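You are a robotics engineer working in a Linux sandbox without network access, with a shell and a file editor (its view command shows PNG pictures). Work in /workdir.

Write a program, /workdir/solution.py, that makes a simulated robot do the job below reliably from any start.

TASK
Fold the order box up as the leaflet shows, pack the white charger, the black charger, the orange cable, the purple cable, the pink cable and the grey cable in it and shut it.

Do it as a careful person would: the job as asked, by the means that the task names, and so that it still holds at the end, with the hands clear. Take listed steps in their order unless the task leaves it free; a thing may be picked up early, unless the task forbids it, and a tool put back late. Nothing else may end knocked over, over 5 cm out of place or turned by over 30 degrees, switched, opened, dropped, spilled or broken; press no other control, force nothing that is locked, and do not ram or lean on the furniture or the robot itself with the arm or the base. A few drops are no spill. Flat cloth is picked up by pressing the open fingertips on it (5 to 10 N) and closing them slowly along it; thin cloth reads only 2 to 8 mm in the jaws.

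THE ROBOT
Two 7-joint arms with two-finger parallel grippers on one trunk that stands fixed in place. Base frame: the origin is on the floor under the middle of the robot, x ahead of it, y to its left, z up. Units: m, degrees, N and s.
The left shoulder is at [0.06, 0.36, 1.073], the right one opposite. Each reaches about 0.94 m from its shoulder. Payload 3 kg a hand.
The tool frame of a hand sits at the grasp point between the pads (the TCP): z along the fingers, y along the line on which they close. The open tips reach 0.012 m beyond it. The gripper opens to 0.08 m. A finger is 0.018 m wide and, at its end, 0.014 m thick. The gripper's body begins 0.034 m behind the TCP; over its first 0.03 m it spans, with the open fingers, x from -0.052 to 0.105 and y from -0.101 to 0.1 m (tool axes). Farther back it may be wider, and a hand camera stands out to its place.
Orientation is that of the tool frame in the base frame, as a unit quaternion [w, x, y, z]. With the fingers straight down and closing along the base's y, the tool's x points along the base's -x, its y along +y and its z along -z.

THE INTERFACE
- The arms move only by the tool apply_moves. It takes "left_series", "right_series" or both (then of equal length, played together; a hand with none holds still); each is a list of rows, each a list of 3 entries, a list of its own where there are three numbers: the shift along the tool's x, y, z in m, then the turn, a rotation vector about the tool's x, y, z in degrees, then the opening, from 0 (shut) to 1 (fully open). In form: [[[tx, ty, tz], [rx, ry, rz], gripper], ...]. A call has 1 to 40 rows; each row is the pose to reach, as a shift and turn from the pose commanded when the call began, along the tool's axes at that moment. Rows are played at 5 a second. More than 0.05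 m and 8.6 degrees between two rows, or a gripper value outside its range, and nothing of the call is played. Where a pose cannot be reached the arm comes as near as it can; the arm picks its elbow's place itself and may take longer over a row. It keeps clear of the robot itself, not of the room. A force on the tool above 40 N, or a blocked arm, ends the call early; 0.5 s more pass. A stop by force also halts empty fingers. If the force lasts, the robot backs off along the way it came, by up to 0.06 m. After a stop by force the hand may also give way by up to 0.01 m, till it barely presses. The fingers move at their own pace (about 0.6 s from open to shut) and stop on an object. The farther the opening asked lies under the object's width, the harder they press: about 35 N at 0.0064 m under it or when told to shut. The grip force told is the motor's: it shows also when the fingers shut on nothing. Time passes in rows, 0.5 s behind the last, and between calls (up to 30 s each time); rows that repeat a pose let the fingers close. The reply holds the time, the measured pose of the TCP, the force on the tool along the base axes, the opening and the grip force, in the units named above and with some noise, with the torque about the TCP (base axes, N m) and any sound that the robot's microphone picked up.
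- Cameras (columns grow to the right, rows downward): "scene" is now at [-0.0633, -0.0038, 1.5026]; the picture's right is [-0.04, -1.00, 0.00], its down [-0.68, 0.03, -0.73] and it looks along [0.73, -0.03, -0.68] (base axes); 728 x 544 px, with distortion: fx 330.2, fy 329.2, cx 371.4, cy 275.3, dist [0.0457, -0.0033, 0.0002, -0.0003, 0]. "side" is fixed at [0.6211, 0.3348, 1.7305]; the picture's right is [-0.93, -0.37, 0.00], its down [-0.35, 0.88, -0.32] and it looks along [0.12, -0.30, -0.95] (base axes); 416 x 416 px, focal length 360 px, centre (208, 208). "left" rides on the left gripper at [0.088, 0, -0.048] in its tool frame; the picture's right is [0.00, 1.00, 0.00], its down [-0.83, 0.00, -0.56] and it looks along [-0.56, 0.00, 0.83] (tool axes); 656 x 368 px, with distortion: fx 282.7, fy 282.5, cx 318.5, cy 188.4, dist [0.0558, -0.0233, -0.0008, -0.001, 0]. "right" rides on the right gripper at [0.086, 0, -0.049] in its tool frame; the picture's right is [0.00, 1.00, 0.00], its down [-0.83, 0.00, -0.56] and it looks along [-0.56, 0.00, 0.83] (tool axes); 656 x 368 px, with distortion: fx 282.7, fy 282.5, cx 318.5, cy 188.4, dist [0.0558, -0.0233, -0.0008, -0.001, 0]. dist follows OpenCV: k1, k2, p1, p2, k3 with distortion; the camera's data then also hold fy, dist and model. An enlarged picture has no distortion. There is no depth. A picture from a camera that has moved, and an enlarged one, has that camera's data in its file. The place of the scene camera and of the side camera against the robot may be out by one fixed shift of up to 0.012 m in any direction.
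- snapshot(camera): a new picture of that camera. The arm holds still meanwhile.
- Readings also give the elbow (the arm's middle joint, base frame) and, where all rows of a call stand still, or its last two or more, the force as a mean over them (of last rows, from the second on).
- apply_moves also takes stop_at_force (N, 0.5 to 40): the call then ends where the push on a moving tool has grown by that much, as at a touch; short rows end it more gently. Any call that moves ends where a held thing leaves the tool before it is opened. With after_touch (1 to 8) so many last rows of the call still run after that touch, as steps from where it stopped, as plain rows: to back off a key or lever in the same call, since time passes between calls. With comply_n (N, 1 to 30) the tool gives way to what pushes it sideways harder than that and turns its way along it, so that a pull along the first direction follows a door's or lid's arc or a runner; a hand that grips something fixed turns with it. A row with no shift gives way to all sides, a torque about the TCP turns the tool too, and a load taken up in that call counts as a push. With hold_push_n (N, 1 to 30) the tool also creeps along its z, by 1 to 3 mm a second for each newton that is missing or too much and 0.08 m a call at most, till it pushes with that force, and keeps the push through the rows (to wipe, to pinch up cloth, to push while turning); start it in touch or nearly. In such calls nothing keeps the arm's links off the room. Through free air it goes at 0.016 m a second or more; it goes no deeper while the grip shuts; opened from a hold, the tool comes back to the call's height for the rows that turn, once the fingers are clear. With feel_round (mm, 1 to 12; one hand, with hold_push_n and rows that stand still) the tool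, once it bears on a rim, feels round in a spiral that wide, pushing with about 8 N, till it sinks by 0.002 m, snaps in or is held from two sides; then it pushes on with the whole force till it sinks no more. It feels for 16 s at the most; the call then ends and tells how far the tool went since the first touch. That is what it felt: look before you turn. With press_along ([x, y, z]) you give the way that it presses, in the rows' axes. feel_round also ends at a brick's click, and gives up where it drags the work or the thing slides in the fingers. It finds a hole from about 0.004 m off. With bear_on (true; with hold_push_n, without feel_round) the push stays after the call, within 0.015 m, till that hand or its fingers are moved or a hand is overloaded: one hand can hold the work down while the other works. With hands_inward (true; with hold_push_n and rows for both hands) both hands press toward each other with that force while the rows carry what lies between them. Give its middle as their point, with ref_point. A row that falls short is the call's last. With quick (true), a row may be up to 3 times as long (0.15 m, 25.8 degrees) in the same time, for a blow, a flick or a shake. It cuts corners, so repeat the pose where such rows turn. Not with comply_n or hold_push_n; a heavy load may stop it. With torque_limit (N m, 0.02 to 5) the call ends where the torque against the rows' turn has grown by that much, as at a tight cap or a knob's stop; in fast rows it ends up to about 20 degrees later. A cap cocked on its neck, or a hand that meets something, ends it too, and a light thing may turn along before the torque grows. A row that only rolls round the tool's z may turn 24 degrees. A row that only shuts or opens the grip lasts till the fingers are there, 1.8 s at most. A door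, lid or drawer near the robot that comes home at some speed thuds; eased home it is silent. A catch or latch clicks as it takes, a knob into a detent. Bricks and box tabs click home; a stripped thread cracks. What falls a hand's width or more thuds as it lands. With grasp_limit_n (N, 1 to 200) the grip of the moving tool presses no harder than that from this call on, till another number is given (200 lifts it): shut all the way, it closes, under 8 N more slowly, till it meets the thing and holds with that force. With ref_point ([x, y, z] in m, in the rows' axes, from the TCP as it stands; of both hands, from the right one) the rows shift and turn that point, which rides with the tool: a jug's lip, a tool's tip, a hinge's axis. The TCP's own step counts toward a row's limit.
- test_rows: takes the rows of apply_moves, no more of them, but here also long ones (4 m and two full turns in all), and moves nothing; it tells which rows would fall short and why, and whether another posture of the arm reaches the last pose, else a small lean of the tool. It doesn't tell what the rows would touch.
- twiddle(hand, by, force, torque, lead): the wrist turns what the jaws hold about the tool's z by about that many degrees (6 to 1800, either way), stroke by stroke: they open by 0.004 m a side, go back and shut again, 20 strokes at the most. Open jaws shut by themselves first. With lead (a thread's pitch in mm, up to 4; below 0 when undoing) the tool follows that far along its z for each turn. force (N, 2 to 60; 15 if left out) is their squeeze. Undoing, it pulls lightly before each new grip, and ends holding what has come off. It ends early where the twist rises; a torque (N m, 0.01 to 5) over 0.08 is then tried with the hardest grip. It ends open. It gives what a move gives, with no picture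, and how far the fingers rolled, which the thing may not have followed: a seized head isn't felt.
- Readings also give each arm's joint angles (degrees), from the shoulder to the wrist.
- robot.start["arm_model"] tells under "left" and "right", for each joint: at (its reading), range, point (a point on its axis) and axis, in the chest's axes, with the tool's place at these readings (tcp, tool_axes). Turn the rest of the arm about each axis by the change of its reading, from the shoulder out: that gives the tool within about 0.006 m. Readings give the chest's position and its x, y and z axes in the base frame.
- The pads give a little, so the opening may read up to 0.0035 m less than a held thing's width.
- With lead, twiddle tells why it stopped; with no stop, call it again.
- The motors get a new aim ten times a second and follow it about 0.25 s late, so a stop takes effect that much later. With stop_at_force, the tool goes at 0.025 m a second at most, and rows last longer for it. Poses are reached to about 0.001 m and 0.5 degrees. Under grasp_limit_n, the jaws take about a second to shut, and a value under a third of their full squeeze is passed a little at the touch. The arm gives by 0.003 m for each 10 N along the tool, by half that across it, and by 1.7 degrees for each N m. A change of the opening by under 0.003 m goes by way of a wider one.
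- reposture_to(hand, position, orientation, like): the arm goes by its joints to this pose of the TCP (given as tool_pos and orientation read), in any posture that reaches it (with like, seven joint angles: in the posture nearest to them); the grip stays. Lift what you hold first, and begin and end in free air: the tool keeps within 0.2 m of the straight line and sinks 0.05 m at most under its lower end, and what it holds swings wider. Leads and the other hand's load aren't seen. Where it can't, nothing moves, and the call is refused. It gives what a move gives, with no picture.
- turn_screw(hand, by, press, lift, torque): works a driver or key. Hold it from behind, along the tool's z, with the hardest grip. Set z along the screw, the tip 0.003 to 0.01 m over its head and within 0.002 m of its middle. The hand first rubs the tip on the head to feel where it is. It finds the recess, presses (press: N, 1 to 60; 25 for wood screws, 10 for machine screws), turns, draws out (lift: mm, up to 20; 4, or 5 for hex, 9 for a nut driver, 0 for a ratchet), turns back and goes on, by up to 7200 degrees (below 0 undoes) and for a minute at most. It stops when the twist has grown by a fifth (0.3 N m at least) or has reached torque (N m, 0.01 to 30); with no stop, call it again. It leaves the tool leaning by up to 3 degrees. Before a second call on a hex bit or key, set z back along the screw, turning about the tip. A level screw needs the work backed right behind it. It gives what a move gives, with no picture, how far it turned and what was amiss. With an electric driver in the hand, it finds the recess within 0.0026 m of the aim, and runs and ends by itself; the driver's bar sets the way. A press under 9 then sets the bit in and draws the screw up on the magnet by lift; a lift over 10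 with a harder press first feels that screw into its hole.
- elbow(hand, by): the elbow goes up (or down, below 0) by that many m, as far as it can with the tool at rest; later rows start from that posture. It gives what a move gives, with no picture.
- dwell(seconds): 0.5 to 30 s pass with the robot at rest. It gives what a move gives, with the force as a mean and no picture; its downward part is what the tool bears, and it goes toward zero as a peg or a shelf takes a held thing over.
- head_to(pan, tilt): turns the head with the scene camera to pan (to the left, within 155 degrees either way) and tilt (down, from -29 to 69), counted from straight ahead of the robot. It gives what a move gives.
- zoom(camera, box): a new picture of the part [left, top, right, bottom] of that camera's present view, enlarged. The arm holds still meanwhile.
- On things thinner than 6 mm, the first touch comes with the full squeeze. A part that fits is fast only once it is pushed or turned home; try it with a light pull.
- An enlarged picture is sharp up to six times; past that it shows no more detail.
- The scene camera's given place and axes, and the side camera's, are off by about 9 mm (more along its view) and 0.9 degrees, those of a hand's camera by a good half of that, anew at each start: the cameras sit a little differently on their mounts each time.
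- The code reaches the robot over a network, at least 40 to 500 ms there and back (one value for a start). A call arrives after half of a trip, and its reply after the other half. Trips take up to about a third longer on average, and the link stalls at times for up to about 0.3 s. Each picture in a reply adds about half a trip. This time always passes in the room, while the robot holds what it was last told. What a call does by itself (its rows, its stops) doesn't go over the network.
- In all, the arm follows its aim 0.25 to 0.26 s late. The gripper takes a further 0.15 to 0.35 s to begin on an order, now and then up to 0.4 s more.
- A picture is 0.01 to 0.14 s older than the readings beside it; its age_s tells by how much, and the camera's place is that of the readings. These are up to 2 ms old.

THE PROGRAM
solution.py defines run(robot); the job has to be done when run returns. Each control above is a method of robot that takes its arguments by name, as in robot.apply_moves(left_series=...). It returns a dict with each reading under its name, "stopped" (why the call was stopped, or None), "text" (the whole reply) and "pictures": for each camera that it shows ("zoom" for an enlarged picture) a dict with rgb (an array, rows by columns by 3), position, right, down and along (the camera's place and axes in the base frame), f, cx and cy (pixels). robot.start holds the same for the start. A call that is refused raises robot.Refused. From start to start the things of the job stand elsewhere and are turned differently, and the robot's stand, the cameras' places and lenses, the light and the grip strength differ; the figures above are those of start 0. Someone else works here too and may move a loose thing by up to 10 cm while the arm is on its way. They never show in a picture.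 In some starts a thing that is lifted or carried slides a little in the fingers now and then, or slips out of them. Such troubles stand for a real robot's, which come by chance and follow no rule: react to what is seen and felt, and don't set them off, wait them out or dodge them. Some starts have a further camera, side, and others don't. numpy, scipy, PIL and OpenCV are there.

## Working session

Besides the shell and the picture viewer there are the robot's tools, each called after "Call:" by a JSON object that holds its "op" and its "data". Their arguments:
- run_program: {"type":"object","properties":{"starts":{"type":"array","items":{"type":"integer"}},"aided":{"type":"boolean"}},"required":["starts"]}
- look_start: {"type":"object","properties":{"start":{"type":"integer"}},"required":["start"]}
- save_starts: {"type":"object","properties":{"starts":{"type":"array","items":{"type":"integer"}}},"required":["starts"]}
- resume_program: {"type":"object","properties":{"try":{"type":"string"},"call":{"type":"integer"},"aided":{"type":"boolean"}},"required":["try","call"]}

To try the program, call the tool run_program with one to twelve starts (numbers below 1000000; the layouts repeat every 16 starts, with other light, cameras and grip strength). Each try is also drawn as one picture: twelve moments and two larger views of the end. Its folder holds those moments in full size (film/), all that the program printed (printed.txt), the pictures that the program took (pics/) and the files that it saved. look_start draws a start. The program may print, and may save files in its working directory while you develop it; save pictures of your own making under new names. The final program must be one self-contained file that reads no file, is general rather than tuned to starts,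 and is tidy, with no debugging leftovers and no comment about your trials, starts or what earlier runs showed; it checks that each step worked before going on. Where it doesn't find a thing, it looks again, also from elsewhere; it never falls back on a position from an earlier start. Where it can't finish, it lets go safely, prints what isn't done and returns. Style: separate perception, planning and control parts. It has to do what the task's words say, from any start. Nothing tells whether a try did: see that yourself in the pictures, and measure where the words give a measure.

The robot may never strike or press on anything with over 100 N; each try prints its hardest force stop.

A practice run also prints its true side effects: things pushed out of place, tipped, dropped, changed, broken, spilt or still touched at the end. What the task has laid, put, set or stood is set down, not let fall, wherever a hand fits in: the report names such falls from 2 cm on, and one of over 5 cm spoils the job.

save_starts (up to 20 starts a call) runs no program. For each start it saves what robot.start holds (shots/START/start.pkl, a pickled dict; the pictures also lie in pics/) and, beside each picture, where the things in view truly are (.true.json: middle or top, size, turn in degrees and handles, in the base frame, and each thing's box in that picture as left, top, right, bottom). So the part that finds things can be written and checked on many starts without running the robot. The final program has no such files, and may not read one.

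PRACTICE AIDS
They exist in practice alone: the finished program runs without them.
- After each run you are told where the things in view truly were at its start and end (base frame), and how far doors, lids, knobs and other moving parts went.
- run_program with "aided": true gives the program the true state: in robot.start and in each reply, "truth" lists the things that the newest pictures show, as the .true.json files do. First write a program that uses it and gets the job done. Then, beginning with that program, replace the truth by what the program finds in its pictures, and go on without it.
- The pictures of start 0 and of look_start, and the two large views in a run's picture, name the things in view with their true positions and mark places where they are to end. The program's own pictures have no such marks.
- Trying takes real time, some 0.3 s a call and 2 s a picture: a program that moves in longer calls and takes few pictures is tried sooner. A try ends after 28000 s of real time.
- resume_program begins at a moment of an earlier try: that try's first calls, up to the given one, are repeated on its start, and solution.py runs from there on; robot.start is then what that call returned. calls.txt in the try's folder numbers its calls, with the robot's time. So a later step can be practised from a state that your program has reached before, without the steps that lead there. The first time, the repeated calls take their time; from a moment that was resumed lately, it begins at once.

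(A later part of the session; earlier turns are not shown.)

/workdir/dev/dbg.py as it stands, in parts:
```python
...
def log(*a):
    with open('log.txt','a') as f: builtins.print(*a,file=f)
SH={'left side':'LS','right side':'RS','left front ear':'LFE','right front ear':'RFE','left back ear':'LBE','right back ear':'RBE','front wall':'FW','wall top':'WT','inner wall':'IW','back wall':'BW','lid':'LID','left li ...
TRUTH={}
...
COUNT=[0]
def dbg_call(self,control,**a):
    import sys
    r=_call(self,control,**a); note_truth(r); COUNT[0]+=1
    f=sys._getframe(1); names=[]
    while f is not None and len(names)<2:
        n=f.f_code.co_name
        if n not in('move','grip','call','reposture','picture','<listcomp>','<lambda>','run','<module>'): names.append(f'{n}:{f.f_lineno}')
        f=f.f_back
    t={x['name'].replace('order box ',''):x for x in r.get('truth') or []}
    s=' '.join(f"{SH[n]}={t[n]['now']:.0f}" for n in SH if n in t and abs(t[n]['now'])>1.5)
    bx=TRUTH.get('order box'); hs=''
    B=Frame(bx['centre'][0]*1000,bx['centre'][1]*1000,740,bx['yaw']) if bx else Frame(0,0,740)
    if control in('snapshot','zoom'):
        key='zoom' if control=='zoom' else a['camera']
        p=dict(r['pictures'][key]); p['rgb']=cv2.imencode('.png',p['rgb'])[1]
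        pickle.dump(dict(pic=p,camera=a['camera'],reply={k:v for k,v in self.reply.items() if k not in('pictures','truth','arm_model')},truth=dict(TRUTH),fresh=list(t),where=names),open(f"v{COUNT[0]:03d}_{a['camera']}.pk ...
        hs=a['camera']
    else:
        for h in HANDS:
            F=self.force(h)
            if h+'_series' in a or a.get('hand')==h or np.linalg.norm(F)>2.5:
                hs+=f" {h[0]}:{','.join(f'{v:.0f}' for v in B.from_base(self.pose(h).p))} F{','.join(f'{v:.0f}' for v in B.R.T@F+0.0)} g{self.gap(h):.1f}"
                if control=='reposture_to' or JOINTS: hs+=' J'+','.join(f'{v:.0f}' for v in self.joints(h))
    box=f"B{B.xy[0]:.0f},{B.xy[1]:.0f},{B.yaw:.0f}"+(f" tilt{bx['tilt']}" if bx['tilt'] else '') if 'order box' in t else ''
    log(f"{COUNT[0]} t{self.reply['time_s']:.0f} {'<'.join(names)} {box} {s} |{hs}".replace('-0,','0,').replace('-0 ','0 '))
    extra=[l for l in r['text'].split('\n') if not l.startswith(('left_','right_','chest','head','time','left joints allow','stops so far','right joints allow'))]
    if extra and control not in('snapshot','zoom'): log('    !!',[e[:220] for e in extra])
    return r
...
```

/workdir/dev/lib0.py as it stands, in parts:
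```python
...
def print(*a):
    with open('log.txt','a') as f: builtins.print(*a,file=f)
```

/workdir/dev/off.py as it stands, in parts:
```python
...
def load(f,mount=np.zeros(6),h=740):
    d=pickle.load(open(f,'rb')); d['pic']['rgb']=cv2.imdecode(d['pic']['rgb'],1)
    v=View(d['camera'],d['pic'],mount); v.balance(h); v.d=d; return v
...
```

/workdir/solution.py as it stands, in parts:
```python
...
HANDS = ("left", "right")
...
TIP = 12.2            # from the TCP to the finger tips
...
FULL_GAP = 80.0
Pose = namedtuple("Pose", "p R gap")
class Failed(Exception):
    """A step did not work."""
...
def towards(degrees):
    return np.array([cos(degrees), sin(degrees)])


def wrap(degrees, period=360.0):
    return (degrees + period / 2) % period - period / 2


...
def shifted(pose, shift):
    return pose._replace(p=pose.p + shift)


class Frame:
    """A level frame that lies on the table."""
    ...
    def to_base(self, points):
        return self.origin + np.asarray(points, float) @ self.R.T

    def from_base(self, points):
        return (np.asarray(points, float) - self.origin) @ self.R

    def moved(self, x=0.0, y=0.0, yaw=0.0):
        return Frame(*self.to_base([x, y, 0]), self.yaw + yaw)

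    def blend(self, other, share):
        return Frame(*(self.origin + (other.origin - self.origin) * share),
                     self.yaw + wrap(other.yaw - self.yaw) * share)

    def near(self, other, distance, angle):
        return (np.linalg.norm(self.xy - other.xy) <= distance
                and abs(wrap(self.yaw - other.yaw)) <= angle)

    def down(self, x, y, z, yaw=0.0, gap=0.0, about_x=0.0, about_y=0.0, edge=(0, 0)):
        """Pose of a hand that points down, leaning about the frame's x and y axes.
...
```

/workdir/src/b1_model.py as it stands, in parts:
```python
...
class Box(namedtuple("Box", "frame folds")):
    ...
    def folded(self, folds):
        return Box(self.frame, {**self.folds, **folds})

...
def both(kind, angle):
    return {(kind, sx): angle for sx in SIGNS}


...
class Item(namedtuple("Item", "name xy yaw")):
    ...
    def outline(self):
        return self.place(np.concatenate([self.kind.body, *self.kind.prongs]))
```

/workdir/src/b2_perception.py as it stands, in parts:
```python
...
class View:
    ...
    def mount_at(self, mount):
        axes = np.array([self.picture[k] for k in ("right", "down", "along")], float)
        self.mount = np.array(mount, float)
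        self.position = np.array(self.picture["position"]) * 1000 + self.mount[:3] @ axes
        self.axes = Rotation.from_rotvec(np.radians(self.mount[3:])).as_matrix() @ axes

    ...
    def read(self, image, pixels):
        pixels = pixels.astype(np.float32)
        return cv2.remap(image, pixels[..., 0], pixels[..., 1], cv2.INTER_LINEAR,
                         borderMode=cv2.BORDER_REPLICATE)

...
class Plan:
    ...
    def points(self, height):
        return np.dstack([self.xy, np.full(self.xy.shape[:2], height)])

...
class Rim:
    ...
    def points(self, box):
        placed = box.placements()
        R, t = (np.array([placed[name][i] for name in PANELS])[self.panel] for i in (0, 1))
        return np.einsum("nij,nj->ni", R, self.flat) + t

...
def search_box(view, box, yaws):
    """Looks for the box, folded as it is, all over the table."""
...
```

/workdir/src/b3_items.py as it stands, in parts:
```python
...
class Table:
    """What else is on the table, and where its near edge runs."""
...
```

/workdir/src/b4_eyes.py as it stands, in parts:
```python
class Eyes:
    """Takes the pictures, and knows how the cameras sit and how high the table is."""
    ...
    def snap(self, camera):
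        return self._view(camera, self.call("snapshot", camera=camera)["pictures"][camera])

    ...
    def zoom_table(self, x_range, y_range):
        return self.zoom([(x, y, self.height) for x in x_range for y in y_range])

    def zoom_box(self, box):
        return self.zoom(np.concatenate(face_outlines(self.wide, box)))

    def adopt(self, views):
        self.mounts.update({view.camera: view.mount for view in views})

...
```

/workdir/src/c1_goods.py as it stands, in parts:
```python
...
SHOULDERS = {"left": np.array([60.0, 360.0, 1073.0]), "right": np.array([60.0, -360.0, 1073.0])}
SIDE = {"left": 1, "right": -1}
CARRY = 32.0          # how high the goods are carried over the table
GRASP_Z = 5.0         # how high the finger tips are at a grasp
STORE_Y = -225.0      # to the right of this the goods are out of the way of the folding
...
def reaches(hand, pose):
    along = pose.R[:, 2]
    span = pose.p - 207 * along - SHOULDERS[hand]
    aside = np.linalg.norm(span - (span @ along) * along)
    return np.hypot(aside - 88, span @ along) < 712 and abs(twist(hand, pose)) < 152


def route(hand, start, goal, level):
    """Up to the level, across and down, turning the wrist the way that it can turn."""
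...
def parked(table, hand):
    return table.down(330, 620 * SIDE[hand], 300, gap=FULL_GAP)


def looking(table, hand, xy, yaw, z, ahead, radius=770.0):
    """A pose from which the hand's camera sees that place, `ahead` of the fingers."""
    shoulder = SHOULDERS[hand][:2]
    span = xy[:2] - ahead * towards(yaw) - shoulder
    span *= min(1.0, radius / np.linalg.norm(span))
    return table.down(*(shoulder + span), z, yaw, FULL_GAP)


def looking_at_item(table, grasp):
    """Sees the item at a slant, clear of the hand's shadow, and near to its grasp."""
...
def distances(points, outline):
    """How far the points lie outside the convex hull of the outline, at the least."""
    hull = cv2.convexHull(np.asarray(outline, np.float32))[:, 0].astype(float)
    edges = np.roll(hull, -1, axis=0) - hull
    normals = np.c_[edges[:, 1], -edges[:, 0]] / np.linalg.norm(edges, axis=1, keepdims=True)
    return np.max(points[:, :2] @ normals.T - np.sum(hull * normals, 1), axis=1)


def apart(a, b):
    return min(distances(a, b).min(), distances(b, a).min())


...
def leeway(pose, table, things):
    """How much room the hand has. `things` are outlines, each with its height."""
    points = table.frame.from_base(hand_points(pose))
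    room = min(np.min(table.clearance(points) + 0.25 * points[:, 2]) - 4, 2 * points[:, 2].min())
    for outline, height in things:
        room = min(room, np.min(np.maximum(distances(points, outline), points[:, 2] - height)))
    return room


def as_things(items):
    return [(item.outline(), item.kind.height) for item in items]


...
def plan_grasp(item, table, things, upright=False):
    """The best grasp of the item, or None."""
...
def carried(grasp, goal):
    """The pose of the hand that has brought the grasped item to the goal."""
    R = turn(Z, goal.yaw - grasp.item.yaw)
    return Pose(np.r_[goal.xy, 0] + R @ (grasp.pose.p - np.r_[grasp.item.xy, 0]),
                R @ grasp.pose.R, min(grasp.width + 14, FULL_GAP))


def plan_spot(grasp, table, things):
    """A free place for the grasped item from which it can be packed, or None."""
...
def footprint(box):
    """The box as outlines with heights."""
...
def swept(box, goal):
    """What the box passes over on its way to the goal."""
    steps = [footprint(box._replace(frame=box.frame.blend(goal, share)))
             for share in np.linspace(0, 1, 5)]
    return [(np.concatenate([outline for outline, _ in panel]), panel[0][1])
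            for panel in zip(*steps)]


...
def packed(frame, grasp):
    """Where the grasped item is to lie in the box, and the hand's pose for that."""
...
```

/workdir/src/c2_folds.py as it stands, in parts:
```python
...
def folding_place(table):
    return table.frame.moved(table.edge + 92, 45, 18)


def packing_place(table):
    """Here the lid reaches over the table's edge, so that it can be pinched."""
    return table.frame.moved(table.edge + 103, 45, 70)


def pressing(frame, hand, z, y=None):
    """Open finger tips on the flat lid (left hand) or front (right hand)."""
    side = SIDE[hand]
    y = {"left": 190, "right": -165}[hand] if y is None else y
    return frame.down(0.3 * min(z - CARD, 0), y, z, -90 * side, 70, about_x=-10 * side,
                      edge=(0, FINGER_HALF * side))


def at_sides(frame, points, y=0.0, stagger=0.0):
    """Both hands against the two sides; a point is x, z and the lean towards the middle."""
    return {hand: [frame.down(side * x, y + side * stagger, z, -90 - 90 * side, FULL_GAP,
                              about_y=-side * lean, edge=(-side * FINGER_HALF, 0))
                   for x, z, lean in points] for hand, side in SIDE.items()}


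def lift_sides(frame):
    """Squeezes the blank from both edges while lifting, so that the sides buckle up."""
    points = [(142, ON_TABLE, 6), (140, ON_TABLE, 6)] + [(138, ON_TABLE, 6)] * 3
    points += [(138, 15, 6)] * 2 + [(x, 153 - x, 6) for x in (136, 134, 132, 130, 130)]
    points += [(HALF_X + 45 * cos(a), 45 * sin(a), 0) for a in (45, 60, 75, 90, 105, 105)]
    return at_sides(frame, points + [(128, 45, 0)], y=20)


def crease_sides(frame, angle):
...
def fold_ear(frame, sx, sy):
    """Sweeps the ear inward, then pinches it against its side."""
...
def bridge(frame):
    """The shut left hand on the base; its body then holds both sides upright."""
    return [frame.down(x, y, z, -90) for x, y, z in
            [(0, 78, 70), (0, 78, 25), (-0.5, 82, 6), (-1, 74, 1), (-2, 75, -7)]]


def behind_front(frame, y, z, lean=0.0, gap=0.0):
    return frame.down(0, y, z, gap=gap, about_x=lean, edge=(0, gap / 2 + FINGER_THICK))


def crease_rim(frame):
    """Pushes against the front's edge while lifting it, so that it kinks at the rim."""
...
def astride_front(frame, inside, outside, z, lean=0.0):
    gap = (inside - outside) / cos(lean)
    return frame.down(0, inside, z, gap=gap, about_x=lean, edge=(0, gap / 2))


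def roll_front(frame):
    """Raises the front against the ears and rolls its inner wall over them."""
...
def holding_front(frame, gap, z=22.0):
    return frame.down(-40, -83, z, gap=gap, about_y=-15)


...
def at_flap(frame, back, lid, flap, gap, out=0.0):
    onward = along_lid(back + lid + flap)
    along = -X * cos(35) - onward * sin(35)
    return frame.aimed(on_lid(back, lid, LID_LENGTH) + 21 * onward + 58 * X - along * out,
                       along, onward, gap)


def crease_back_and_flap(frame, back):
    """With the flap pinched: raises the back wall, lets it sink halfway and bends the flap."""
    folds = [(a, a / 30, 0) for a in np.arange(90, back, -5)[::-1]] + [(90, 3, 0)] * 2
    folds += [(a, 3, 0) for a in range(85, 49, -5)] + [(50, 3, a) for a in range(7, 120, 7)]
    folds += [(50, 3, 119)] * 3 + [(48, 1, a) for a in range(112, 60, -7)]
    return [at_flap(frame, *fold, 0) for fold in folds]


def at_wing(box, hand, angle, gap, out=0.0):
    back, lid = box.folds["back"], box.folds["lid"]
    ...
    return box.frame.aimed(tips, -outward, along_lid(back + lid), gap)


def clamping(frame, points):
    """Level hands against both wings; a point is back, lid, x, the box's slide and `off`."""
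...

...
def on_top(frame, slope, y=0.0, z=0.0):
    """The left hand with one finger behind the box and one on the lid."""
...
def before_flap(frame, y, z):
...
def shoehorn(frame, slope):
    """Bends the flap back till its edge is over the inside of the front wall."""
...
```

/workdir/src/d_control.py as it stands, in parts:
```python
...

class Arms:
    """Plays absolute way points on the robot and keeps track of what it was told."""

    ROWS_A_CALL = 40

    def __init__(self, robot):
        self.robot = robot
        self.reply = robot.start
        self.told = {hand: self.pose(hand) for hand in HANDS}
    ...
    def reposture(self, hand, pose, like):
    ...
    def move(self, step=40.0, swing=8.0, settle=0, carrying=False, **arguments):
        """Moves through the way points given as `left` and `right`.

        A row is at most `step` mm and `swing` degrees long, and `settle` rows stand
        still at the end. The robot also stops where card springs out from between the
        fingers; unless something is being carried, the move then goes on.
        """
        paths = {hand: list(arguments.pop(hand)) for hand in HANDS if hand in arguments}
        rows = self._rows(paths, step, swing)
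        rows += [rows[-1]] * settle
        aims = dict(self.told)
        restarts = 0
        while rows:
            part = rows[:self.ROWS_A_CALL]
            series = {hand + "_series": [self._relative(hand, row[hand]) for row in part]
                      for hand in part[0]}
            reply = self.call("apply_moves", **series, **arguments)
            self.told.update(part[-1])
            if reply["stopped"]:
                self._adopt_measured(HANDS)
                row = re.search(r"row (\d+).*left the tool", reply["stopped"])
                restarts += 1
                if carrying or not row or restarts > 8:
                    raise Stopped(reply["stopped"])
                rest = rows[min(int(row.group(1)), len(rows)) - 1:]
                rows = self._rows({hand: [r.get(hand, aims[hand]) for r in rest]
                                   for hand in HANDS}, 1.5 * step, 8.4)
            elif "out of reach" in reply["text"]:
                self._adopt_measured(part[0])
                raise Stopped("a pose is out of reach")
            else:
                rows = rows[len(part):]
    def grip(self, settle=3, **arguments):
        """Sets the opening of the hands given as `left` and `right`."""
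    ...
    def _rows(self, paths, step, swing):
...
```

```bash
cd /workdir && python3 - <<'E'
import pickle,glob
for f in sorted(glob.glob('runs/04[34]_start[0189]/v005*')):
    r=pickle.load(open(f,'rb'))['reply']; print(r['left_joint angles'],r['right_joint angles'])
for s in range(0,16):
    r=pickle.load(open(f'shots/{s}/start.pkl','rb')); print(r['left_tool_pos'],r['right_tool_pos'],end=' ; ') if s<6 else 0
E
cat > src/e_job.py <<'E'
class Workplace:
    """What is known of the things on the table, and the moves that all steps share."""

    PARKED = {"left": (30, -20, 10, 150, 5, 50, 40), "right": (-30, -20, -10, 150, -5, 50, -40)}
    GOODS_AREA = (540, 1000), (-560, 220)
    WORK_AREA = (470, 1080), (-560, 620)

    def __init__(self, robot):
        self.arms = Arms(robot)
        self.eyes = Eyes(self.arms.call)
        self.box = Box(Frame(700, 100, self.eyes.height), {})
        self.items = {}
        self.table = None

    @property
    def top(self):
        return Frame(0, 0, self.eyes.height)

    def travel(self, level=90.0, **goals):
        self.arms.move(settle=1, **{
            hand: route(hand, self.arms.told[hand], goal, self.eyes.height + level)
            for hand, goal in goals.items()})

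    def park(self, *hands):
        for hand in hands:
            pose = self.arms.told[hand]
            if pose.R[2, 2] > -0.6:
                back = shifted(pose, -40 * pose.R[:, 2])
                self.arms.move(**{hand: [back, shifted(back, Z * max(
                    self.eyes.height + 250 - back.p[2], 0))]})
                self.arms.reposture(hand, parked(self.top, hand), self.PARKED[hand])
        self.travel(level=200, **{hand: parked(self.top, hand) for hand in hands})

    def feel(self, hand, pose, force=8.0):
        """Moves to the pose or to the first touch. Tells how far from the pose that was."""
        try:
            self.arms.move(step=4, settle=1, carrying=True, stop_at_force=force, **{hand: [pose]})
        except Slipped:
            raise
        except Stopped:
            return float(np.linalg.norm(self.arms.pose(hand).p - pose.p))
        return 0.0

    def see_box(self, cameras=HANDS, hinges=(), reach=14.0):
        views = [self.eyes.zoom_box(self.box) if camera == "scene" else self.eyes.snap(camera)
                 for camera in cameras]
        box, share = fit_box(views, self.box, hinges, reach=reach)
        if share < 0.35:
            raise Failed("the box is not where it was")
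        self.box = box
        return views

    def find_box(self):
        view = self.eyes.zoom_table(*self.WORK_AREA)
        box = search_box(view, self.box, self.box.frame.yaw + np.arange(-72, 73, 4))
        self.box, share = fit_box([view], box, height=self.table is None, reach=16)
        if share < 0.35:
            raise Failed("the box is not to be seen")
        return view

    def find_goods(self, names):
        view = self.eyes.zoom_table(*self.GOODS_AREA)
        found = find_items(view, names, self.eyes.height, *self.GOODS_AREA)
        self.items = {name: item for name, (item, _) in found.items()}
        return view

    def things_beside(self, name):
        return as_things(item for item in self.items.values() if item.name != name)

    def survey(self):
        """Finds everything, and measures the table and the cameras against the flat blank."""
        self.park(*HANDS)
        scene = self.find_box()
        first, views = self.box.frame, []
        for hand, side in SIDE.items():
            for yaw, y in ((-10, 200), (50, 60), (110, 40)):
                spot = first.to_base([0, side * y, 0])
                self.travel(**{hand: looking(self.top, hand, spot, -side * yaw, 190, 60, 750)})
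                views.append(self.eyes.snap(hand))
            if hand == "left":
                self.measure_table()
            self.park(hand)
        box, _ = fit_box(views, Box(Frame(*first.xy, self.eyes.height, first.yaw), {}), reach=40)
        for reach in (18, 10):
            box, share = fit_box(views, box, cameras=HANDS, reach=reach)
        if share < 0.75:
            raise Failed("the blank could not be measured")
        self.box = box
        scene.mount_at(scene.mount + np.r_[scene.axes @ (box.frame.origin - first.origin), 0, 0, 0])
        self.eyes.adopt(views + [scene])
        close = self.eyes.zoom_box(box)
        fit_box([scene, close], box, cameras=("scene",), place=False, reach=10)
        self.eyes.adopt([scene])
        view = self.find_goods(GOODS)
        self.table = Table([scene, view], box, self.items.values())

    def measure_table(self):
        frame = self.box.frame
        spot = looking(self.top, "left", frame.to_base([0, 40, 0]), -45, 0, 0, 740)._replace(gap=0)
        spot = shifted(spot, Z * (frame.origin[2] - self.eyes.height))
        self.travel(left=shifted(spot, 55 * Z))
        if not self.feel("left", shifted(spot, -90 * Z), force=4):
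            raise Failed("the table was not felt")
        self.arms.move(left=[shifted(self.arms.told["left"], -3 * Z)], settle=2)
        self.eyes.height = self.arms.pose("left").p[2] - TIP - CARD


class Packer:
    """Moves the chargers and the cables."""

    def __init__(self, place):
        self.place, self.arms, self.eyes = place, place.arms, place.eyes
        self.packed = {}

    def grasp_for(self, name, upright=False):
        place = self.place
        return plan_grasp(place.items[name], place.table,
                          place.things_beside(name) + footprint(place.box), upright)

    def pick(self, name, upright=False):
        """Looks at the item from near by, and lifts it."""
        place, looked = self.place, None
        for _ in range(4):
            grasp = self.grasp_for(name, upright)
            if grasp is None:
                raise Failed(f"the {name} cannot be grasped")
            hand, xy = grasp.hand, place.items[name].xy
            if looked and looked[0] == hand and np.linalg.norm(xy - looked[1]) < 20:
                break
            place.park(*(other for other in HANDS if other != hand
                         and not np.allclose(self.arms.told[other].p, parked(place.top, other).p, atol=30)))
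            place.travel(**{hand: looking_at_item(place.top, grasp)})
            found = find_items(self.eyes.snap(hand), [name], self.eyes.height,
                               xy[0] + [-40, 40], xy[1] + [-40, 40])
            if name not in found:
                raise Failed(f"the {name} is not where it was")
            place.items[name], looked = found[name][0], (hand, xy)
        above, here = shifted(grasp.pose, CARRY * Z), self.arms.told[hand]
        turned = above._replace(p=here.p)
        self.arms.move(**{hand: route(hand, here, turned, 0) + [shifted(above, 30 * Z), above]})
        if place.feel(hand, grasp.pose) > 5:
            raise Failed(f"the fingers met something above the {name}")
        self.arms.grip(**{hand: 0})
        self.arms.move(carrying=True, step=12, **{hand: [above._replace(gap=0)]})
        if abs(self.arms.gap(hand) - grasp.width) > (4 if upright else grasp.width - 12):
            self.set_down(hand, grasp.pose)
            raise Failed(f"the {name} is not held well")
        return grasp

    def set_down(self, hand, pose):
        """Lowers what is held till it stands, lets go of it and draws the fingers out."""
        early = self.place.feel(hand, shifted(pose._replace(gap=0), -Z), force=5)
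        self.arms.grip(**{hand: max(pose.gap, self.arms.gap(hand) + 5)})
        here = self.arms.told[hand]
        self.arms.move(step=15, **{hand: [shifted(here, -70 * here.R[:, 2])]})
        return early

    def put_aside(self, name, taken):
        place = self.place
        grasp = self.pick(name)
        goal = plan_spot(grasp, place.table, place.things_beside(name) + taken) or grasp.item
        pose = carried(grasp, goal)
        self.arms.move(carrying=True, step=25, settle=1,
                       **{grasp.hand: [shifted(pose._replace(gap=0), CARRY * Z)]})
        self.set_down(grasp.hand, pose)
        place.items[name] = goal

    def make_room(self, goal):
        """Moves the goods out of the way of the box, to where they are easy to take."""
        place = self.place
        for _ in range(2 * len(GOODS)):
            taken = swept(place.box, goal)
            stray = [item for item in place.items.values()
                     if item.outline()[:, 1].max() > STORE_Y
                     or min(apart(item.outline(), outline) for outline, _ in taken) < 8
                     or not self.grasp_for(item.name, upright=True)]
            stray.sort(key=lambda item: np.linalg.norm(item.xy - SHOULDERS["right"][:2]))
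            name = next((item.name for item in stray if self.grasp_for(item.name)), None)
            if name is None:
                return
            self.put_aside(name, taken)

    def pack(self, name):
        place = self.place
        grasp = self.pick(name, upright=True)
        frame = place.box.frame
        item, pose = packed(frame, grasp)
        x, y, _ = frame.from_base(pose.p)
        self.arms.move(carrying=True, step=25, settle=1, right=route(
            "right", self.arms.told["right"], frame.down(-190, y, GRASP_Z + CARRY, -90), 0))
        shut = pose._replace(gap=0)
        self.arms.move(carrying=True, step=25, right=[
            frame.down(-140, y, 72, -90), shifted(shut, 64 * Z), shifted(shut, 64 * Z)])
        self.set_down("right", pose)
        self.packed[name] = item
        del place.items[name]
        self.eyes.snap("right")


class Folder:
    """Folds the box."""

    SIDES = [("side", sx) for sx in SIGNS]
    WINGS = [("wing", sx) for sx in SIGNS]

    def __init__(self, place):
        self.place, self.arms = place, place.arms

    @property
    def frame(self):
        return self.place.box.frame

    def expect(self, folds):
        self.place.box = self.place.box.folded(folds)

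    def slide_blank(self):
        """Drags the blank under the finger tips to where both hands reach all of it."""
        place, goal = self.place, folding_place(self.place.table)
        spots = {"left": 111, "right": -165}
        for _ in range(5):
            if self.frame.near(goal, 12, 4):
                return
            hands, aim = HANDS, goal
            if not reaches("right", shifted(pressing(self.frame, "right", 0), 15 * X)):
                hands, aim = ["left"], goal.moved(0, 60, self.frame.yaw - goal.yaw).moved(0, -60)
            place.travel(**{hand: pressing(self.frame, hand, 90, spots[hand]) for hand in hands})
            place.see_box(hands)
            for frame, z, step in ((self.frame, 12, 30), (self.frame, -3, 4), (aim, -3, 8), (aim, 90, 20)):
                self.arms.move(step=step, swing=2.5, settle=1, **{
                    hand: [pressing(frame, hand, z, spots[hand])] for hand in hands})
            place.box = place.box._replace(frame=aim)
            place.see_box(hands, reach=30)
        raise Failed("the blank does not slide to its place")

    def raise_sides(self):
        place, arms = self.place, self.arms
        place.travel(**{hand: path[0] for hand, path in
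                        at_sides(self.frame, [(148, 80, 6)], y=20).items()})
        place.see_box()
        arms.move(step=20, **at_sides(self.frame, [(148, 12, 6)], y=20))
        arms.move(step=4, settle=1, **at_sides(self.frame, [(148, ON_TABLE, 6)], y=20))
        arms.move(step=3, **lift_sides(self.frame))
        arms.move(settle=1, **at_sides(self.frame, [(135, 90, -10)], stagger=35))
        self.expect(both("side", 48))
        place.see_box(hinges=self.SIDES)
        arms.move(step=8, **crease_sides(self.frame, 167))
        arms.move(settle=1, **at_sides(self.frame, [(135, 90, 0)], stagger=35))
        self.expect(both("side", 82))
        place.see_box(hinges=self.SIDES)

    def fold_ears(self):
        place, arms = self.place, self.arms
        for sy, holder, hand in ((-1, "left", "right"), (1, "right", "left")):
            place.travel(level=75, **{h: pressing(self.frame, h, 90) for h in HANDS})
            place.see_box()
            arms.move(step=25, **{holder: [pressing(self.frame, holder, 12)]})
            arms.move(step=4, settle=1, **{holder: [pressing(self.frame, holder, -2.5)]})
            for sx in SIGNS:
                path = fold_ear(self.frame, sx, sy)
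                arms.move(settle=1, **{hand: path[:1]})
                arms.move(step=9, swing=8.4, **{hand: path[1:]})
                self.expect({("ear", sx, sy): 92})

    def fold_front(self):
        place, arms = self.place, self.arms
        place.travel(level=75, left=bridge(self.frame)[0], right=pressing(self.frame, "right", 90, -200))
        place.see_box()
        frame = self.frame
        arms.move(left=bridge(frame)[:2], right=[behind_front(frame, -197, 70, -5),
                                                 behind_front(frame, -197, 12, -5)])
        arms.move(step=3, settle=2, left=bridge(frame)[2:],
                  right=[behind_front(frame, -196, ON_TABLE, -5)])
        self.expect(both("side", 88))
        arms.move(**{"right": crease_rim(frame)})
        arms.move(step=12, settle=1, right=[behind_front(frame, -150, 75, 25), behind_front(frame, -195, 70, 0, 30)])
        self.expect({"rim": 34, "inner": 3})
        place.eyes.snap("right")
        arms.move(step=20, settle=1, right=[behind_front(frame, -195, 12, 0, 30)])
        arms.move(step=6, right=roll_front(frame))
        arms.move(left=[bridge(frame)[0], frame.down(0, 130, 70, -90, FULL_GAP, about_x=-25)])
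        arms.move(step=4, settle=2, right=[astride_front(frame, -67, -89, 27),
                                           astride_front(frame, -65, -89, 18)])
        arms.move(step=4, settle=5, right=[frame.down(0, -82, 18)])
        arms.grip(right=0, settle=4, grasp_limit_n=9)
        for z in (10, 6, 2, -2, -5):
            arms.move(step=4, settle=2, right=[frame.down(0, -82, z)])
        arms.grip(right=24, grasp_limit_n=200)
        arms.move(step=10, right=[frame.down(0, -83, 18, gap=24), frame.down(0, -83, 80, gap=24)])
        self.expect({"front": 90, "rim": 90, "inner": 90, **both("side", 89)})
        place.see_box()

    def turn_tray(self):
        place, arms, goal = self.place, self.arms, packing_place(self.place.table)
        place.park("left")
        place.travel(level=75, right=holding_front(self.frame, 30, 75))
        start = self.frame
        arms.move(step=12, settle=1, right=[holding_front(start, 30)])
        arms.grip(right=0)
        arms.move(step=15, swing=4, settle=2, right=[holding_front(start.blend(goal, share), 0, 23)
                                                     for share in np.linspace(0.1, 1, 10)])
        place.box = place.box._replace(frame=goal)
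        place.see_box(["scene"])

    def crease_lid(self):
        place, arms, frame = self.place, self.arms, self.frame
        ready = at_flap(frame, 0, 0, 0, 50, 50)
        arms.reposture("left", shifted(ready, 150 * Z), (-30, 40, 20, 145, 91, 76, -100))
        arms.move(step=25, settle=1, left=[ready, at_flap(frame, 0, 0, 0, 50)])
        arms.grip(left=0)
        arms.move(left=crease_back_and_flap(frame, 0))
        arms.move(left=[at_flap(frame, 48, 1, 63, 24)] * 4 + [at_flap(frame, 48, 1, 63, 24, 110)])
        arms.grip(right=30)
        arms.move(right=[holding_front(frame, 30, 90), frame.down(-200, -20, 200, gap=60)])
        self.expect({"back": 29, "lid": 5, "flap": 60})
        place.see_box(["scene"], ["back", "flap"])

    def crease_wings(self):
        place, arms, box = self.place, self.arms, self.place.box
        arms.reposture("right", shifted(at_wing(box, "right", 0, 60, 100), 100 * Z),
                       (-4, 31, 8, 139, 92, 85, -32))
        arms.move(left=[arms.told["left"]._replace(p=box.frame.to_base([230, 230, 180])),
                        at_wing(box, "left", 0, 60, 70)], right=[at_wing(box, "right", 0, 60, 70)], settle=1)
        place.see_box([*HANDS, "scene"], ["back", "lid", "flap"])
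        box = place.box
        arms.move(step=25, settle=1, **{hand: [at_wing(box, hand, 0, 60)] for hand in HANDS})
        arms.grip(left=0, right=0, settle=4)
        for hand in HANDS:
            path = [(a, 0) for a in [*range(7, 106, 7), 105, 105, *range(98, 55, -7)]]
            path += [(56, 24)] * 4 + [(56, 24, 50), (30, 24, 70), (0, 0, 70)]
            arms.move(step=30, **{hand: [at_wing(box, hand, *at) for at in path]})
        self.expect(both("wing", 52))
        place.park(*HANDS)
        place.see_box(["scene"], ["back", "flap"] + self.WINGS)

    def swing_lid(self):
        place, arms = self.place, self.arms
        place.park(*HANDS)
        place.see_box(["scene"], ["back"])
        back, lid = (place.box.folds[name] for name in ("back", "lid"))
        ready = clamping(self.frame, [(back, lid, 200, 0, 22)])
        for hand, like in (("left", (-47, 53, 31, 113, 38, 88, -100)),
                           ("right", (0, 33, 19, 154, 126, 85, -120))):
            arms.reposture(hand, shifted(ready[hand][0], 100 * Z), like)
        arms.move(settle=1, **ready)
        place.see_box([*HANDS, "scene"], ["back", "lid"] + self.WINGS)
        back, lid = (place.box.folds[name] for name in ("back", "lid"))
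        frame = self.frame
        arms.move(step=25, **clamping(frame, [(back, lid, 125, 0, 14)]))
        arms.move(step=5, settle=3, **clamping(frame, [
            (back, lid, 103, 0, 14), (back, lid, 88, 0, 22), (back, lid, 83, 0, 22)]))
        arms.move(step=12, settle=3, **swing_lid(place.box))
        arms.move(step=10, **clamping(frame, [(90, 68, x, -40, 22) for x in (95, 130, 190)]))
        place.box = Box(frame.moved(0, -39), place.box.folds).folded(
            {"back": 90, "lid": 67, **both("wing", 87)})
        place.see_box([*HANDS, "scene"], ["lid"])

    def tuck_flap(self):
        place, arms, frame = self.place, self.arms, self.frame
        arms.move(**{hand: [Pose(frame.to_base([190 * side, 20, 250]), arms.told[hand].R, gap)]
                     for (hand, side), gap in zip(SIDE.items(), (FULL_GAP, 0))})
        arms.reposture("left", on_top(frame, 23, 10, 170), (-15, 16, 43, 125, -36, 22, -54))
        arms.reposture("right", before_flap(frame, 0, 0)._replace(p=frame.to_base([-180, -120, 250])),
                       (-5, 28, 17, 97, 26, 51, -164))
        arms.move(settle=1, left=[on_top(frame, 23, 40, 80)], right=[before_flap(frame, -135, 130)])
        place.see_box([*HANDS], ["lid"])
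        frame = self.frame
        arms.move(step=25, left=[on_top(frame, 23, 6, 40), on_top(frame, 23, 6, 10)],
                  right=[before_flap(frame, -118, 72)])
        arms.move(step=4, settle=2, left=[on_top(frame, 20.5, 2)])
        arms.move(step=4, settle=2, right=shoehorn(frame, 20.5))
        for slope in (17, 14, 10):
            arms.move(step=4, settle=2, left=[on_top(frame, slope, 0, -1)])
        arms.move(settle=1, right=[before_flap(frame, -110, 62), before_flap(frame, -130, 100)])
        place.eyes.snap("right")
        for z in (3, -3, -8):
            arms.move(step=4, settle=2, left=[on_top(frame, 0, -1, z)])
        arms.move(step=25, left=[on_top(frame, 0, 5, 10), on_top(frame, 0, 30, 100)])
        self.expect({"lid": 90, "flap": 90})
        place.see_box(hinges=["lid"])
        place.park(*HANDS)
        place.see_box(["scene"], hinges=["lid"])


def run(robot):
    place = Workplace(robot)
    packer, folder = Packer(place), Folder(place)
    steps = [place.survey, lambda: packer.make_room(folding_place(place.table)), folder.slide_blank,
             folder.raise_sides, folder.fold_ears, folder.fold_front, folder.turn_tray,
             folder.crease_lid, folder.crease_wings, *[partial(packer.pack, name) for name in GOODS],
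             folder.swing_lid, folder.tuck_flap]
    for step in steps:
        step()
E
python3 - <<'E'
p='/workdir/src/d_control.py'; s=open(p).read()
s=s.replace('''class Arms:''','''class Slipped(Stopped):
    """What was carried has left the fingers."""


class Arms:''')
s=s.replace('''                if carrying or not row or restarts > 8:
''','''                if carrying and row:
                    raise Slipped(reply["stopped"])
                if not row or restarts > 8:
''')
s=s.replace('''        rows = self._rows(paths, step, swing)
        rows +=''','''        if not paths:
            return
        rows = self._rows(paths, step, swing)
        rows +=''')
open(p,'w').write(s)
p='/workdir/src/c1_goods.py'; s=open(p).read()
s=s.replace('''    for outline, height in things:
        room = min(room, np.min(np.maximum(distances(points, outline), points[:, 2] - height)))
''','''    for outline, height in things:
        if height > GRASP_Z:
            room = min(room, np.maximum(distances(points, outline), points[:, 2] - height).min())
''')
open(p,'w').write(s)
E
cat >> dev/dbg.py <<'E'
NM={('side',1):'right side',('side',-1):'left side',('wing',1):'right lid wing',('wing',-1):'left lid wing','back':'back wall','lid':'lid','flap':'lid flap','front':'front wall','rim':'wall top','inner':'inner wall',('ear',1,1):'right back ear',('ear',-1,1):'left back ear',('ear',1,-1):'right front ear',('ear',-1,-1):'left front ear'}
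_fit=fit_box
def fit_box(views,box,hinges=(),*a,**k):
    b,q=_fit(views,box,hinges,*a,**k); t=TRUTH.get('order box'); e=''
    if t: e=f"err {((b.frame.xy-np.array(t['centre'][:2])*1000)@b.frame.R[:2,:2]).round(1)} {b.frame.yaw-t['yaw']:.1f}"
    log(f"    FIT {'+'.join(v.camera[0] for v in views)} q{q:.2f} {b.frame.origin.round(1)} {b.frame.yaw:.1f} {e}",' '.join(f"{SH[NM[h]]}:{b.folds[h]:.0f}/{TRUTH.get(NM[h],{}).get('now',-999):.0f}" for h in hinges))
    pickle.dump(dict(o=b.frame.origin,yaw=b.frame.yaw,folds=b.folds,prior=(box.frame.origin,box.frame.yaw,box.folds)),open(f'fit{COUNT[0]:03d}.pk','wb'))
    return b,q
_find=find_items
def find_items(view,names,*a,**k):
    f=_find(view,names,*a,**k); s=''
    for n in names:
        if n not in f: s+=f' {n[:3]}:MISS'; continue
        it,sc=f[n]; t=TRUTH.get(n)
        s+=f' {n[:3]}:{sc:.2f}'+(f"{(it.xy+8.5*towards(it.yaw)*(it.kind is CHARGER)-np.array(t['centre'][:2])*1000).round()}{wrap(it.yaw-t['yaw'],360 if it.kind is CHARGER else 180):.0f}" if t else f'{it.xy.round()}')
    log('    ITEMS',s); return f
_view=Eyes._view
def dbg_view(self,camera,picture):
    pickle.dump(dict(self.mounts,height=self.height),open('cal.pk','wb')); return _view(self,camera,picture)
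Eyes._view=dbg_view
E
cat > dev/mk <<'E'
#!/bin/bash
cd /workdir; cat src/*.py > solution.py; [ "$1" = final ] || { cat dev/dbg.py >> solution.py; [ -n "$1" ] && cat dev/$1.py >> solution.py; }; python3 -m py_compile solution.py; rm -rf __pycache__; python3 -m pyflakes solution.py 2>/dev/null | grep -v redefinition | head
E
chmod +x dev/mk; sed -i "s/'move','grip','call','reposture','picture'/'move','grip','call','reposture','snap','zoom','zoom_box','zoom_table','travel','feel','see_box'/; s/len(names)<2/len(names)<1/" dev/dbg.py; dev/mk
```

```text
[-8.4, -35.2, -33.3, 150.1, -21.0, 62.1, -26.5] [-14.1, -33.4, -28.3, 150.4, -17.4, 60.9, -29.6]
[-15.9, -32.9, -26.6, 150.1, -16.1, 60.9, -30.7] [-15.6, -33.1, -26.8, 150.5, -16.4, 60.8, -30.4]
[-15.8, -32.7, -26.8, 150.0, -16.2, 60.8, -30.7] [-13.3, -33.9, -29.2, 150.8, -18.1, 60.9, -29.1]
[-19.2, -32.1, -23.5, 150.6, -14.2, 60.1, -32.2] [-15.7, -32.9, -26.8, 150.5, -16.3, 60.6, -30.5]
[0.5317, 0.1109, 0.9827] [0.4503, -0.2529, 1.0542] ; [0.5729, 0.2269, 1.0257] [0.4483, -0.263, 1.0239] ; [0.4827, 0.0498, 1.032] [0.5518, -0.4063, 0.9994] ; [0.608, 0.1847, 0.9731] [0.5536, -0.2771, 1.0235] ; [0.5249, 0.2137, 1.0504] [0.5489, -0.2338, 1.0718] ; [0.5073, 0.134, 1.063] [0.5552, -0.3639, 1.0699] ; 
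```

Call:
{"op": "run_program", "data": {"starts": [0,2], "aided": true}}

```text
start 0: the program crashed; ended at 130 s after 59 calls; force stops 1, the hardest at 40 N; side effects: order box back is still touched; picture: runs/045_start0/film.png
truly, at the start (base frame, m): order box middle [0.697, 0.087, 0.741], turned 17.0 degrees; white charger middle [0.812, -0.158, 0.752], turned -73.0 degrees; order box inside top [0.697, 0.089, 0.743], turned 17.0 degrees; black charger middle [0.664, -0.298, 0.752], turned -172.0 degrees; orange cable middle [0.587, -0.272, 0.749], turned -72.0 degrees; purple cable middle [0.751, -0.308, 0.749], turned 64.0 degrees; pink cable middle [0.883, -0.32, 0.749], turned 123.0 degrees; grey cable middle [0.719, -0.163, 0.749], turned -174.0 degrees; order box left back ear middle [0.553, 0.16, 0.741], turned to 0.0 degrees (shut 90.0, open 0.0); order box left side middle [0.586, 0.054, 0.741], turned to 0.0 degrees (shut 90.0, open 0.0); order box back wall middle [0.665, 0.194, 0.741], turned to -0.0 degrees (shut 90.0, open 0.0); order box left lid wing middle [0.531, 0.268, 0.741], turned to 0.0 degrees (shut 90.0, open 0.0); order box left front ear middle [0.618, -0.054, 0.741], turned to -0.0 degrees (shut 90.0, open 0.0); order box lid middle [0.634, 0.296, 0.741], turned to 0.0 degrees (shut 90.0, open 0.0); order box front wall middle [0.73, -0.02, 0.741], turned to -0.0 degrees (shut 90.0, open 0.0); order box wall top middle [0.738, -0.047, 0.741], turned to -0.0 degrees (shut 90.0, open 0.0)
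truly, at the end (base frame, m): order box middle [0.664, 0.063, 0.741], turned 16.0 degrees; white charger middle [0.799, -0.366, 0.752], turned -89.0 degrees; order box inside top [0.663, 0.065, 0.743], turned 16.0 degrees; black charger middle [0.664, -0.298, 0.752], turned -172.0 degrees; orange cable middle [0.587, -0.272, 0.749], turned -72.0 degrees; purple cable middle [0.751, -0.308, 0.749], turned 64.0 degrees; pink cable middle [0.8, -0.454, 0.749], turned 115.0 degrees; grey cable middle [0.687, -0.356, 0.749], turned 169.0 degrees; order box inner wall middle [0.711, -0.098, 0.741], turned to 0.1 degrees (shut 90.0, open 0.0); order box back wall middle [0.633, 0.171, 0.741], turned to 0.0 degrees (shut 90.0, open 0.0); order box wall top middle [0.703, -0.071, 0.741], turned to -0.1 degrees (shut 90.0, open 0.0); order box front wall middle [0.695, -0.044, 0.741], turned to -0.0 degrees (shut 90.0, open 0.0); order box left back ear middle [0.521, 0.138, 0.742], turned to 0.4 degrees (shut 90.0, open 0.0); order box lid middle [0.603, 0.273, 0.741], turned to 0.0 degrees (shut 90.0, open 0.0); order box left front ear middle [0.583, -0.077, 0.742], turned to 0.0 degrees (shut 90.0, open 0.0); order box right back ear middle [0.745, 0.203, 0.742], turned to 0.1 degrees (shut 90.0, open 0.0)
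truly, parts that move: order box left back ear turns from 90 (shut) to 0 (open) degrees: 0 at the start, 0 to 0.4 on the way, 0.4 at the end; order box left side turns from 90 (shut) to 0 (open) degrees: 0 at the start, 0 to 0 on the way, 0 at the end; order box back wall turns from 90 (shut) to 0 (open) degrees: -0 at the start, -0 to -0 on the way, 0 at the end; order box left lid wing turns from 90 (shut) to 0 (open) degrees: 0 at the start, 0 to 0 on the way, 0 at the end; order box left front ear turns from 90 (shut) to 0 (open) degrees: -0 at the start, -0 to -0 on the way, 0 at the end; order box lid turns from 90 (shut) to 0 (open) degrees: 0 at the start, 0 to 0 on the way, 0 at the end; order box front wall turns from 90 (shut) to 0 (open) degrees: -0 at the start, -0 to -0 on the way, -0 at the end; order box wall top turns from 90 (shut) to 0 (open) degrees: -0 at the start, -0.1 to -0 on the way, -0.1 at the end
Traceback (most recent call last):
  File "solution.py", line 1619, in run
    step()
    ~~~~^^
  File "solution.py", line 1456, in slide_blank
    self.arms.move(step=step, swing=2.5, settle=1, **{
    ~~~~~~~~~~~~~~^^^^^^^^^^^^^^^^^^^^^^^^^^^^^^^^^^^^
  File "solution.py", line 1184, in move
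    raise Stopped(reply["stopped"])
<run_path>.Stopped: stopped in row 9 (left hand): the force on the tool passed its limit at 40 N (the readings are from after the stop); the commanded pose is now the measured one

start 2: the program crashed; ended at 139 s after 67 calls; force stops 0; side effects: none; picture: runs/045_start2/film.png
truly, at the start (base frame, m): order box middle [0.726, 0.013, 0.741], turned 8.0 degrees; white charger middle [0.91, -0.201, 0.752], turned -64.0 degrees; order box inside top [0.725, 0.014, 0.743], turned 8.0 degrees; black charger middle [0.62, -0.296, 0.752], turned -2.0 degrees; orange cable middle [0.661, -0.453, 0.749], turned -118.0 degrees; purple cable middle [0.867, -0.306, 0.749], turned -79.0 degrees; pink cable middle [0.776, -0.293, 0.749], turned 168.0 degrees; grey cable middle [0.639, -0.378, 0.749], turned 163.0 degrees; order box left back ear middle [0.595, 0.106, 0.741], turned to 0.0 degrees (shut 90.0, open 0.0); order box left side middle [0.61, -0.004, 0.741], turned to 0.0 degrees (shut 90.0, open 0.0); order box left lid wing middle [0.589, 0.217, 0.741], turned to 0.0 degrees (shut 90.0, open 0.0); order box left front ear middle [0.626, -0.115, 0.741], turned to -0.0 degrees (shut 90.0, open 0.0); order box back wall middle [0.71, 0.123, 0.741], turned to -0.0 degrees (shut 90.0, open 0.0); order box lid middle [0.695, 0.229, 0.741], turned to 0.0 degrees (shut 90.0, open 0.0); order box inner wall middle [0.75, -0.154, 0.741], turned to -0.0 degrees (shut 90.0, open 0.0); order box front wall middle [0.742, -0.098, 0.741], turned to -0.0 degrees (shut 90.0, open 0.0)
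truly, at the end (base frame, m): order box middle [0.667, 0.056, 0.742], turned 17.0 degrees; white charger middle [0.7, -0.301, 0.752], turned -76.0 degrees; order box inside top [0.666, 0.057, 0.743], turned 17.0 degrees; black charger middle [0.62, -0.296, 0.752], turned -2.0 degrees; orange cable middle [0.661, -0.453, 0.749], turned -118.0 degrees; purple cable middle [0.795, -0.367, 0.749], turned -83.0 degrees; pink cable middle [0.776, -0.293, 0.749], turned 168.0 degrees; grey cable middle [0.639, -0.378, 0.749], turned 163.0 degrees; order box left side middle [0.562, 0.024, 0.759], turned to 45.6 degrees (shut 90.0, open 0.0); order box right side middle [0.769, 0.087, 0.761], turned to 50.6 degrees (shut 90.0, open 0.0); order box left back ear middle [0.53, 0.13, 0.759], turned to 0.1 degrees (shut 90.0, open 0.0); order box right back ear middle [0.736, 0.194, 0.761], turned to 0.1 degrees (shut 90.0, open 0.0); order box back wall middle [0.634, 0.163, 0.742], turned to 0.0 degrees (shut 90.0, open 0.0); order box left front ear middle [0.596, -0.084, 0.759], turned to 0.2 degrees (shut 90.0, open 0.0); order box right front ear middle [0.802, -0.02, 0.761], turned to -0.0 degrees (shut 90.0, open 0.0); order box front wall middle [0.7, -0.051, 0.742], turned to -0.0 degrees (shut 90.0, open 0.0)
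truly, parts that move: order box left back ear turns from 90 (shut) to 0 (open) degrees: 0 at the start, 0 to 0.1 on the way, 0.1 at the end; order box left side turns from 90 (shut) to 0 (open) degrees: 0 at the start, 0 to 45.9 on the way, 45.6 at the end; order box left lid wing turns from 90 (shut) to 0 (open) degrees: 0 at the start, 0 to 0 on the way, 0 at the end; order box left front ear turns from 90 (shut) to 0 (open) degrees: -0 at the start, -0 to 0.2 on the way, 0.2 at the end; order box back wall turns from 90 (shut) to 0 (open) degrees: -0 at the start, -0 to -0 on the way, 0 at the end; order box lid turns from 90 (shut) to 0 (open) degrees: 0 at the start, 0 to 0 on the way, -0 at the end; order box inner wall turns from 90 (shut) to 0 (open) degrees: -0 at the start, -0 to 0.3 on the way, 0.2 at the end; order box front wall turns from 90 (shut) to 0 (open) degrees: -0 at the start, -0.1 to -0 on the way, -0 at the end
Traceback (most recent call last):
  File "solution.py", line 1619, in run
    step()
    ~~~~^^
  File "solution.py", line 1469, in raise_sides
    arms.move(step=3, **lift_sides(self.frame))
    ~~~~~~~~~^^^^^^^^^^^^^^^^^^^^^^^^^^^^^^^^^^
  File "solution.py", line 1184, in move
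    raise Stopped(reply["stopped"])
<run_path>.Stopped: stopped in row 40 (left hand): the arm was blocked (hand on something outside); the commanded pose is now the measured one
```

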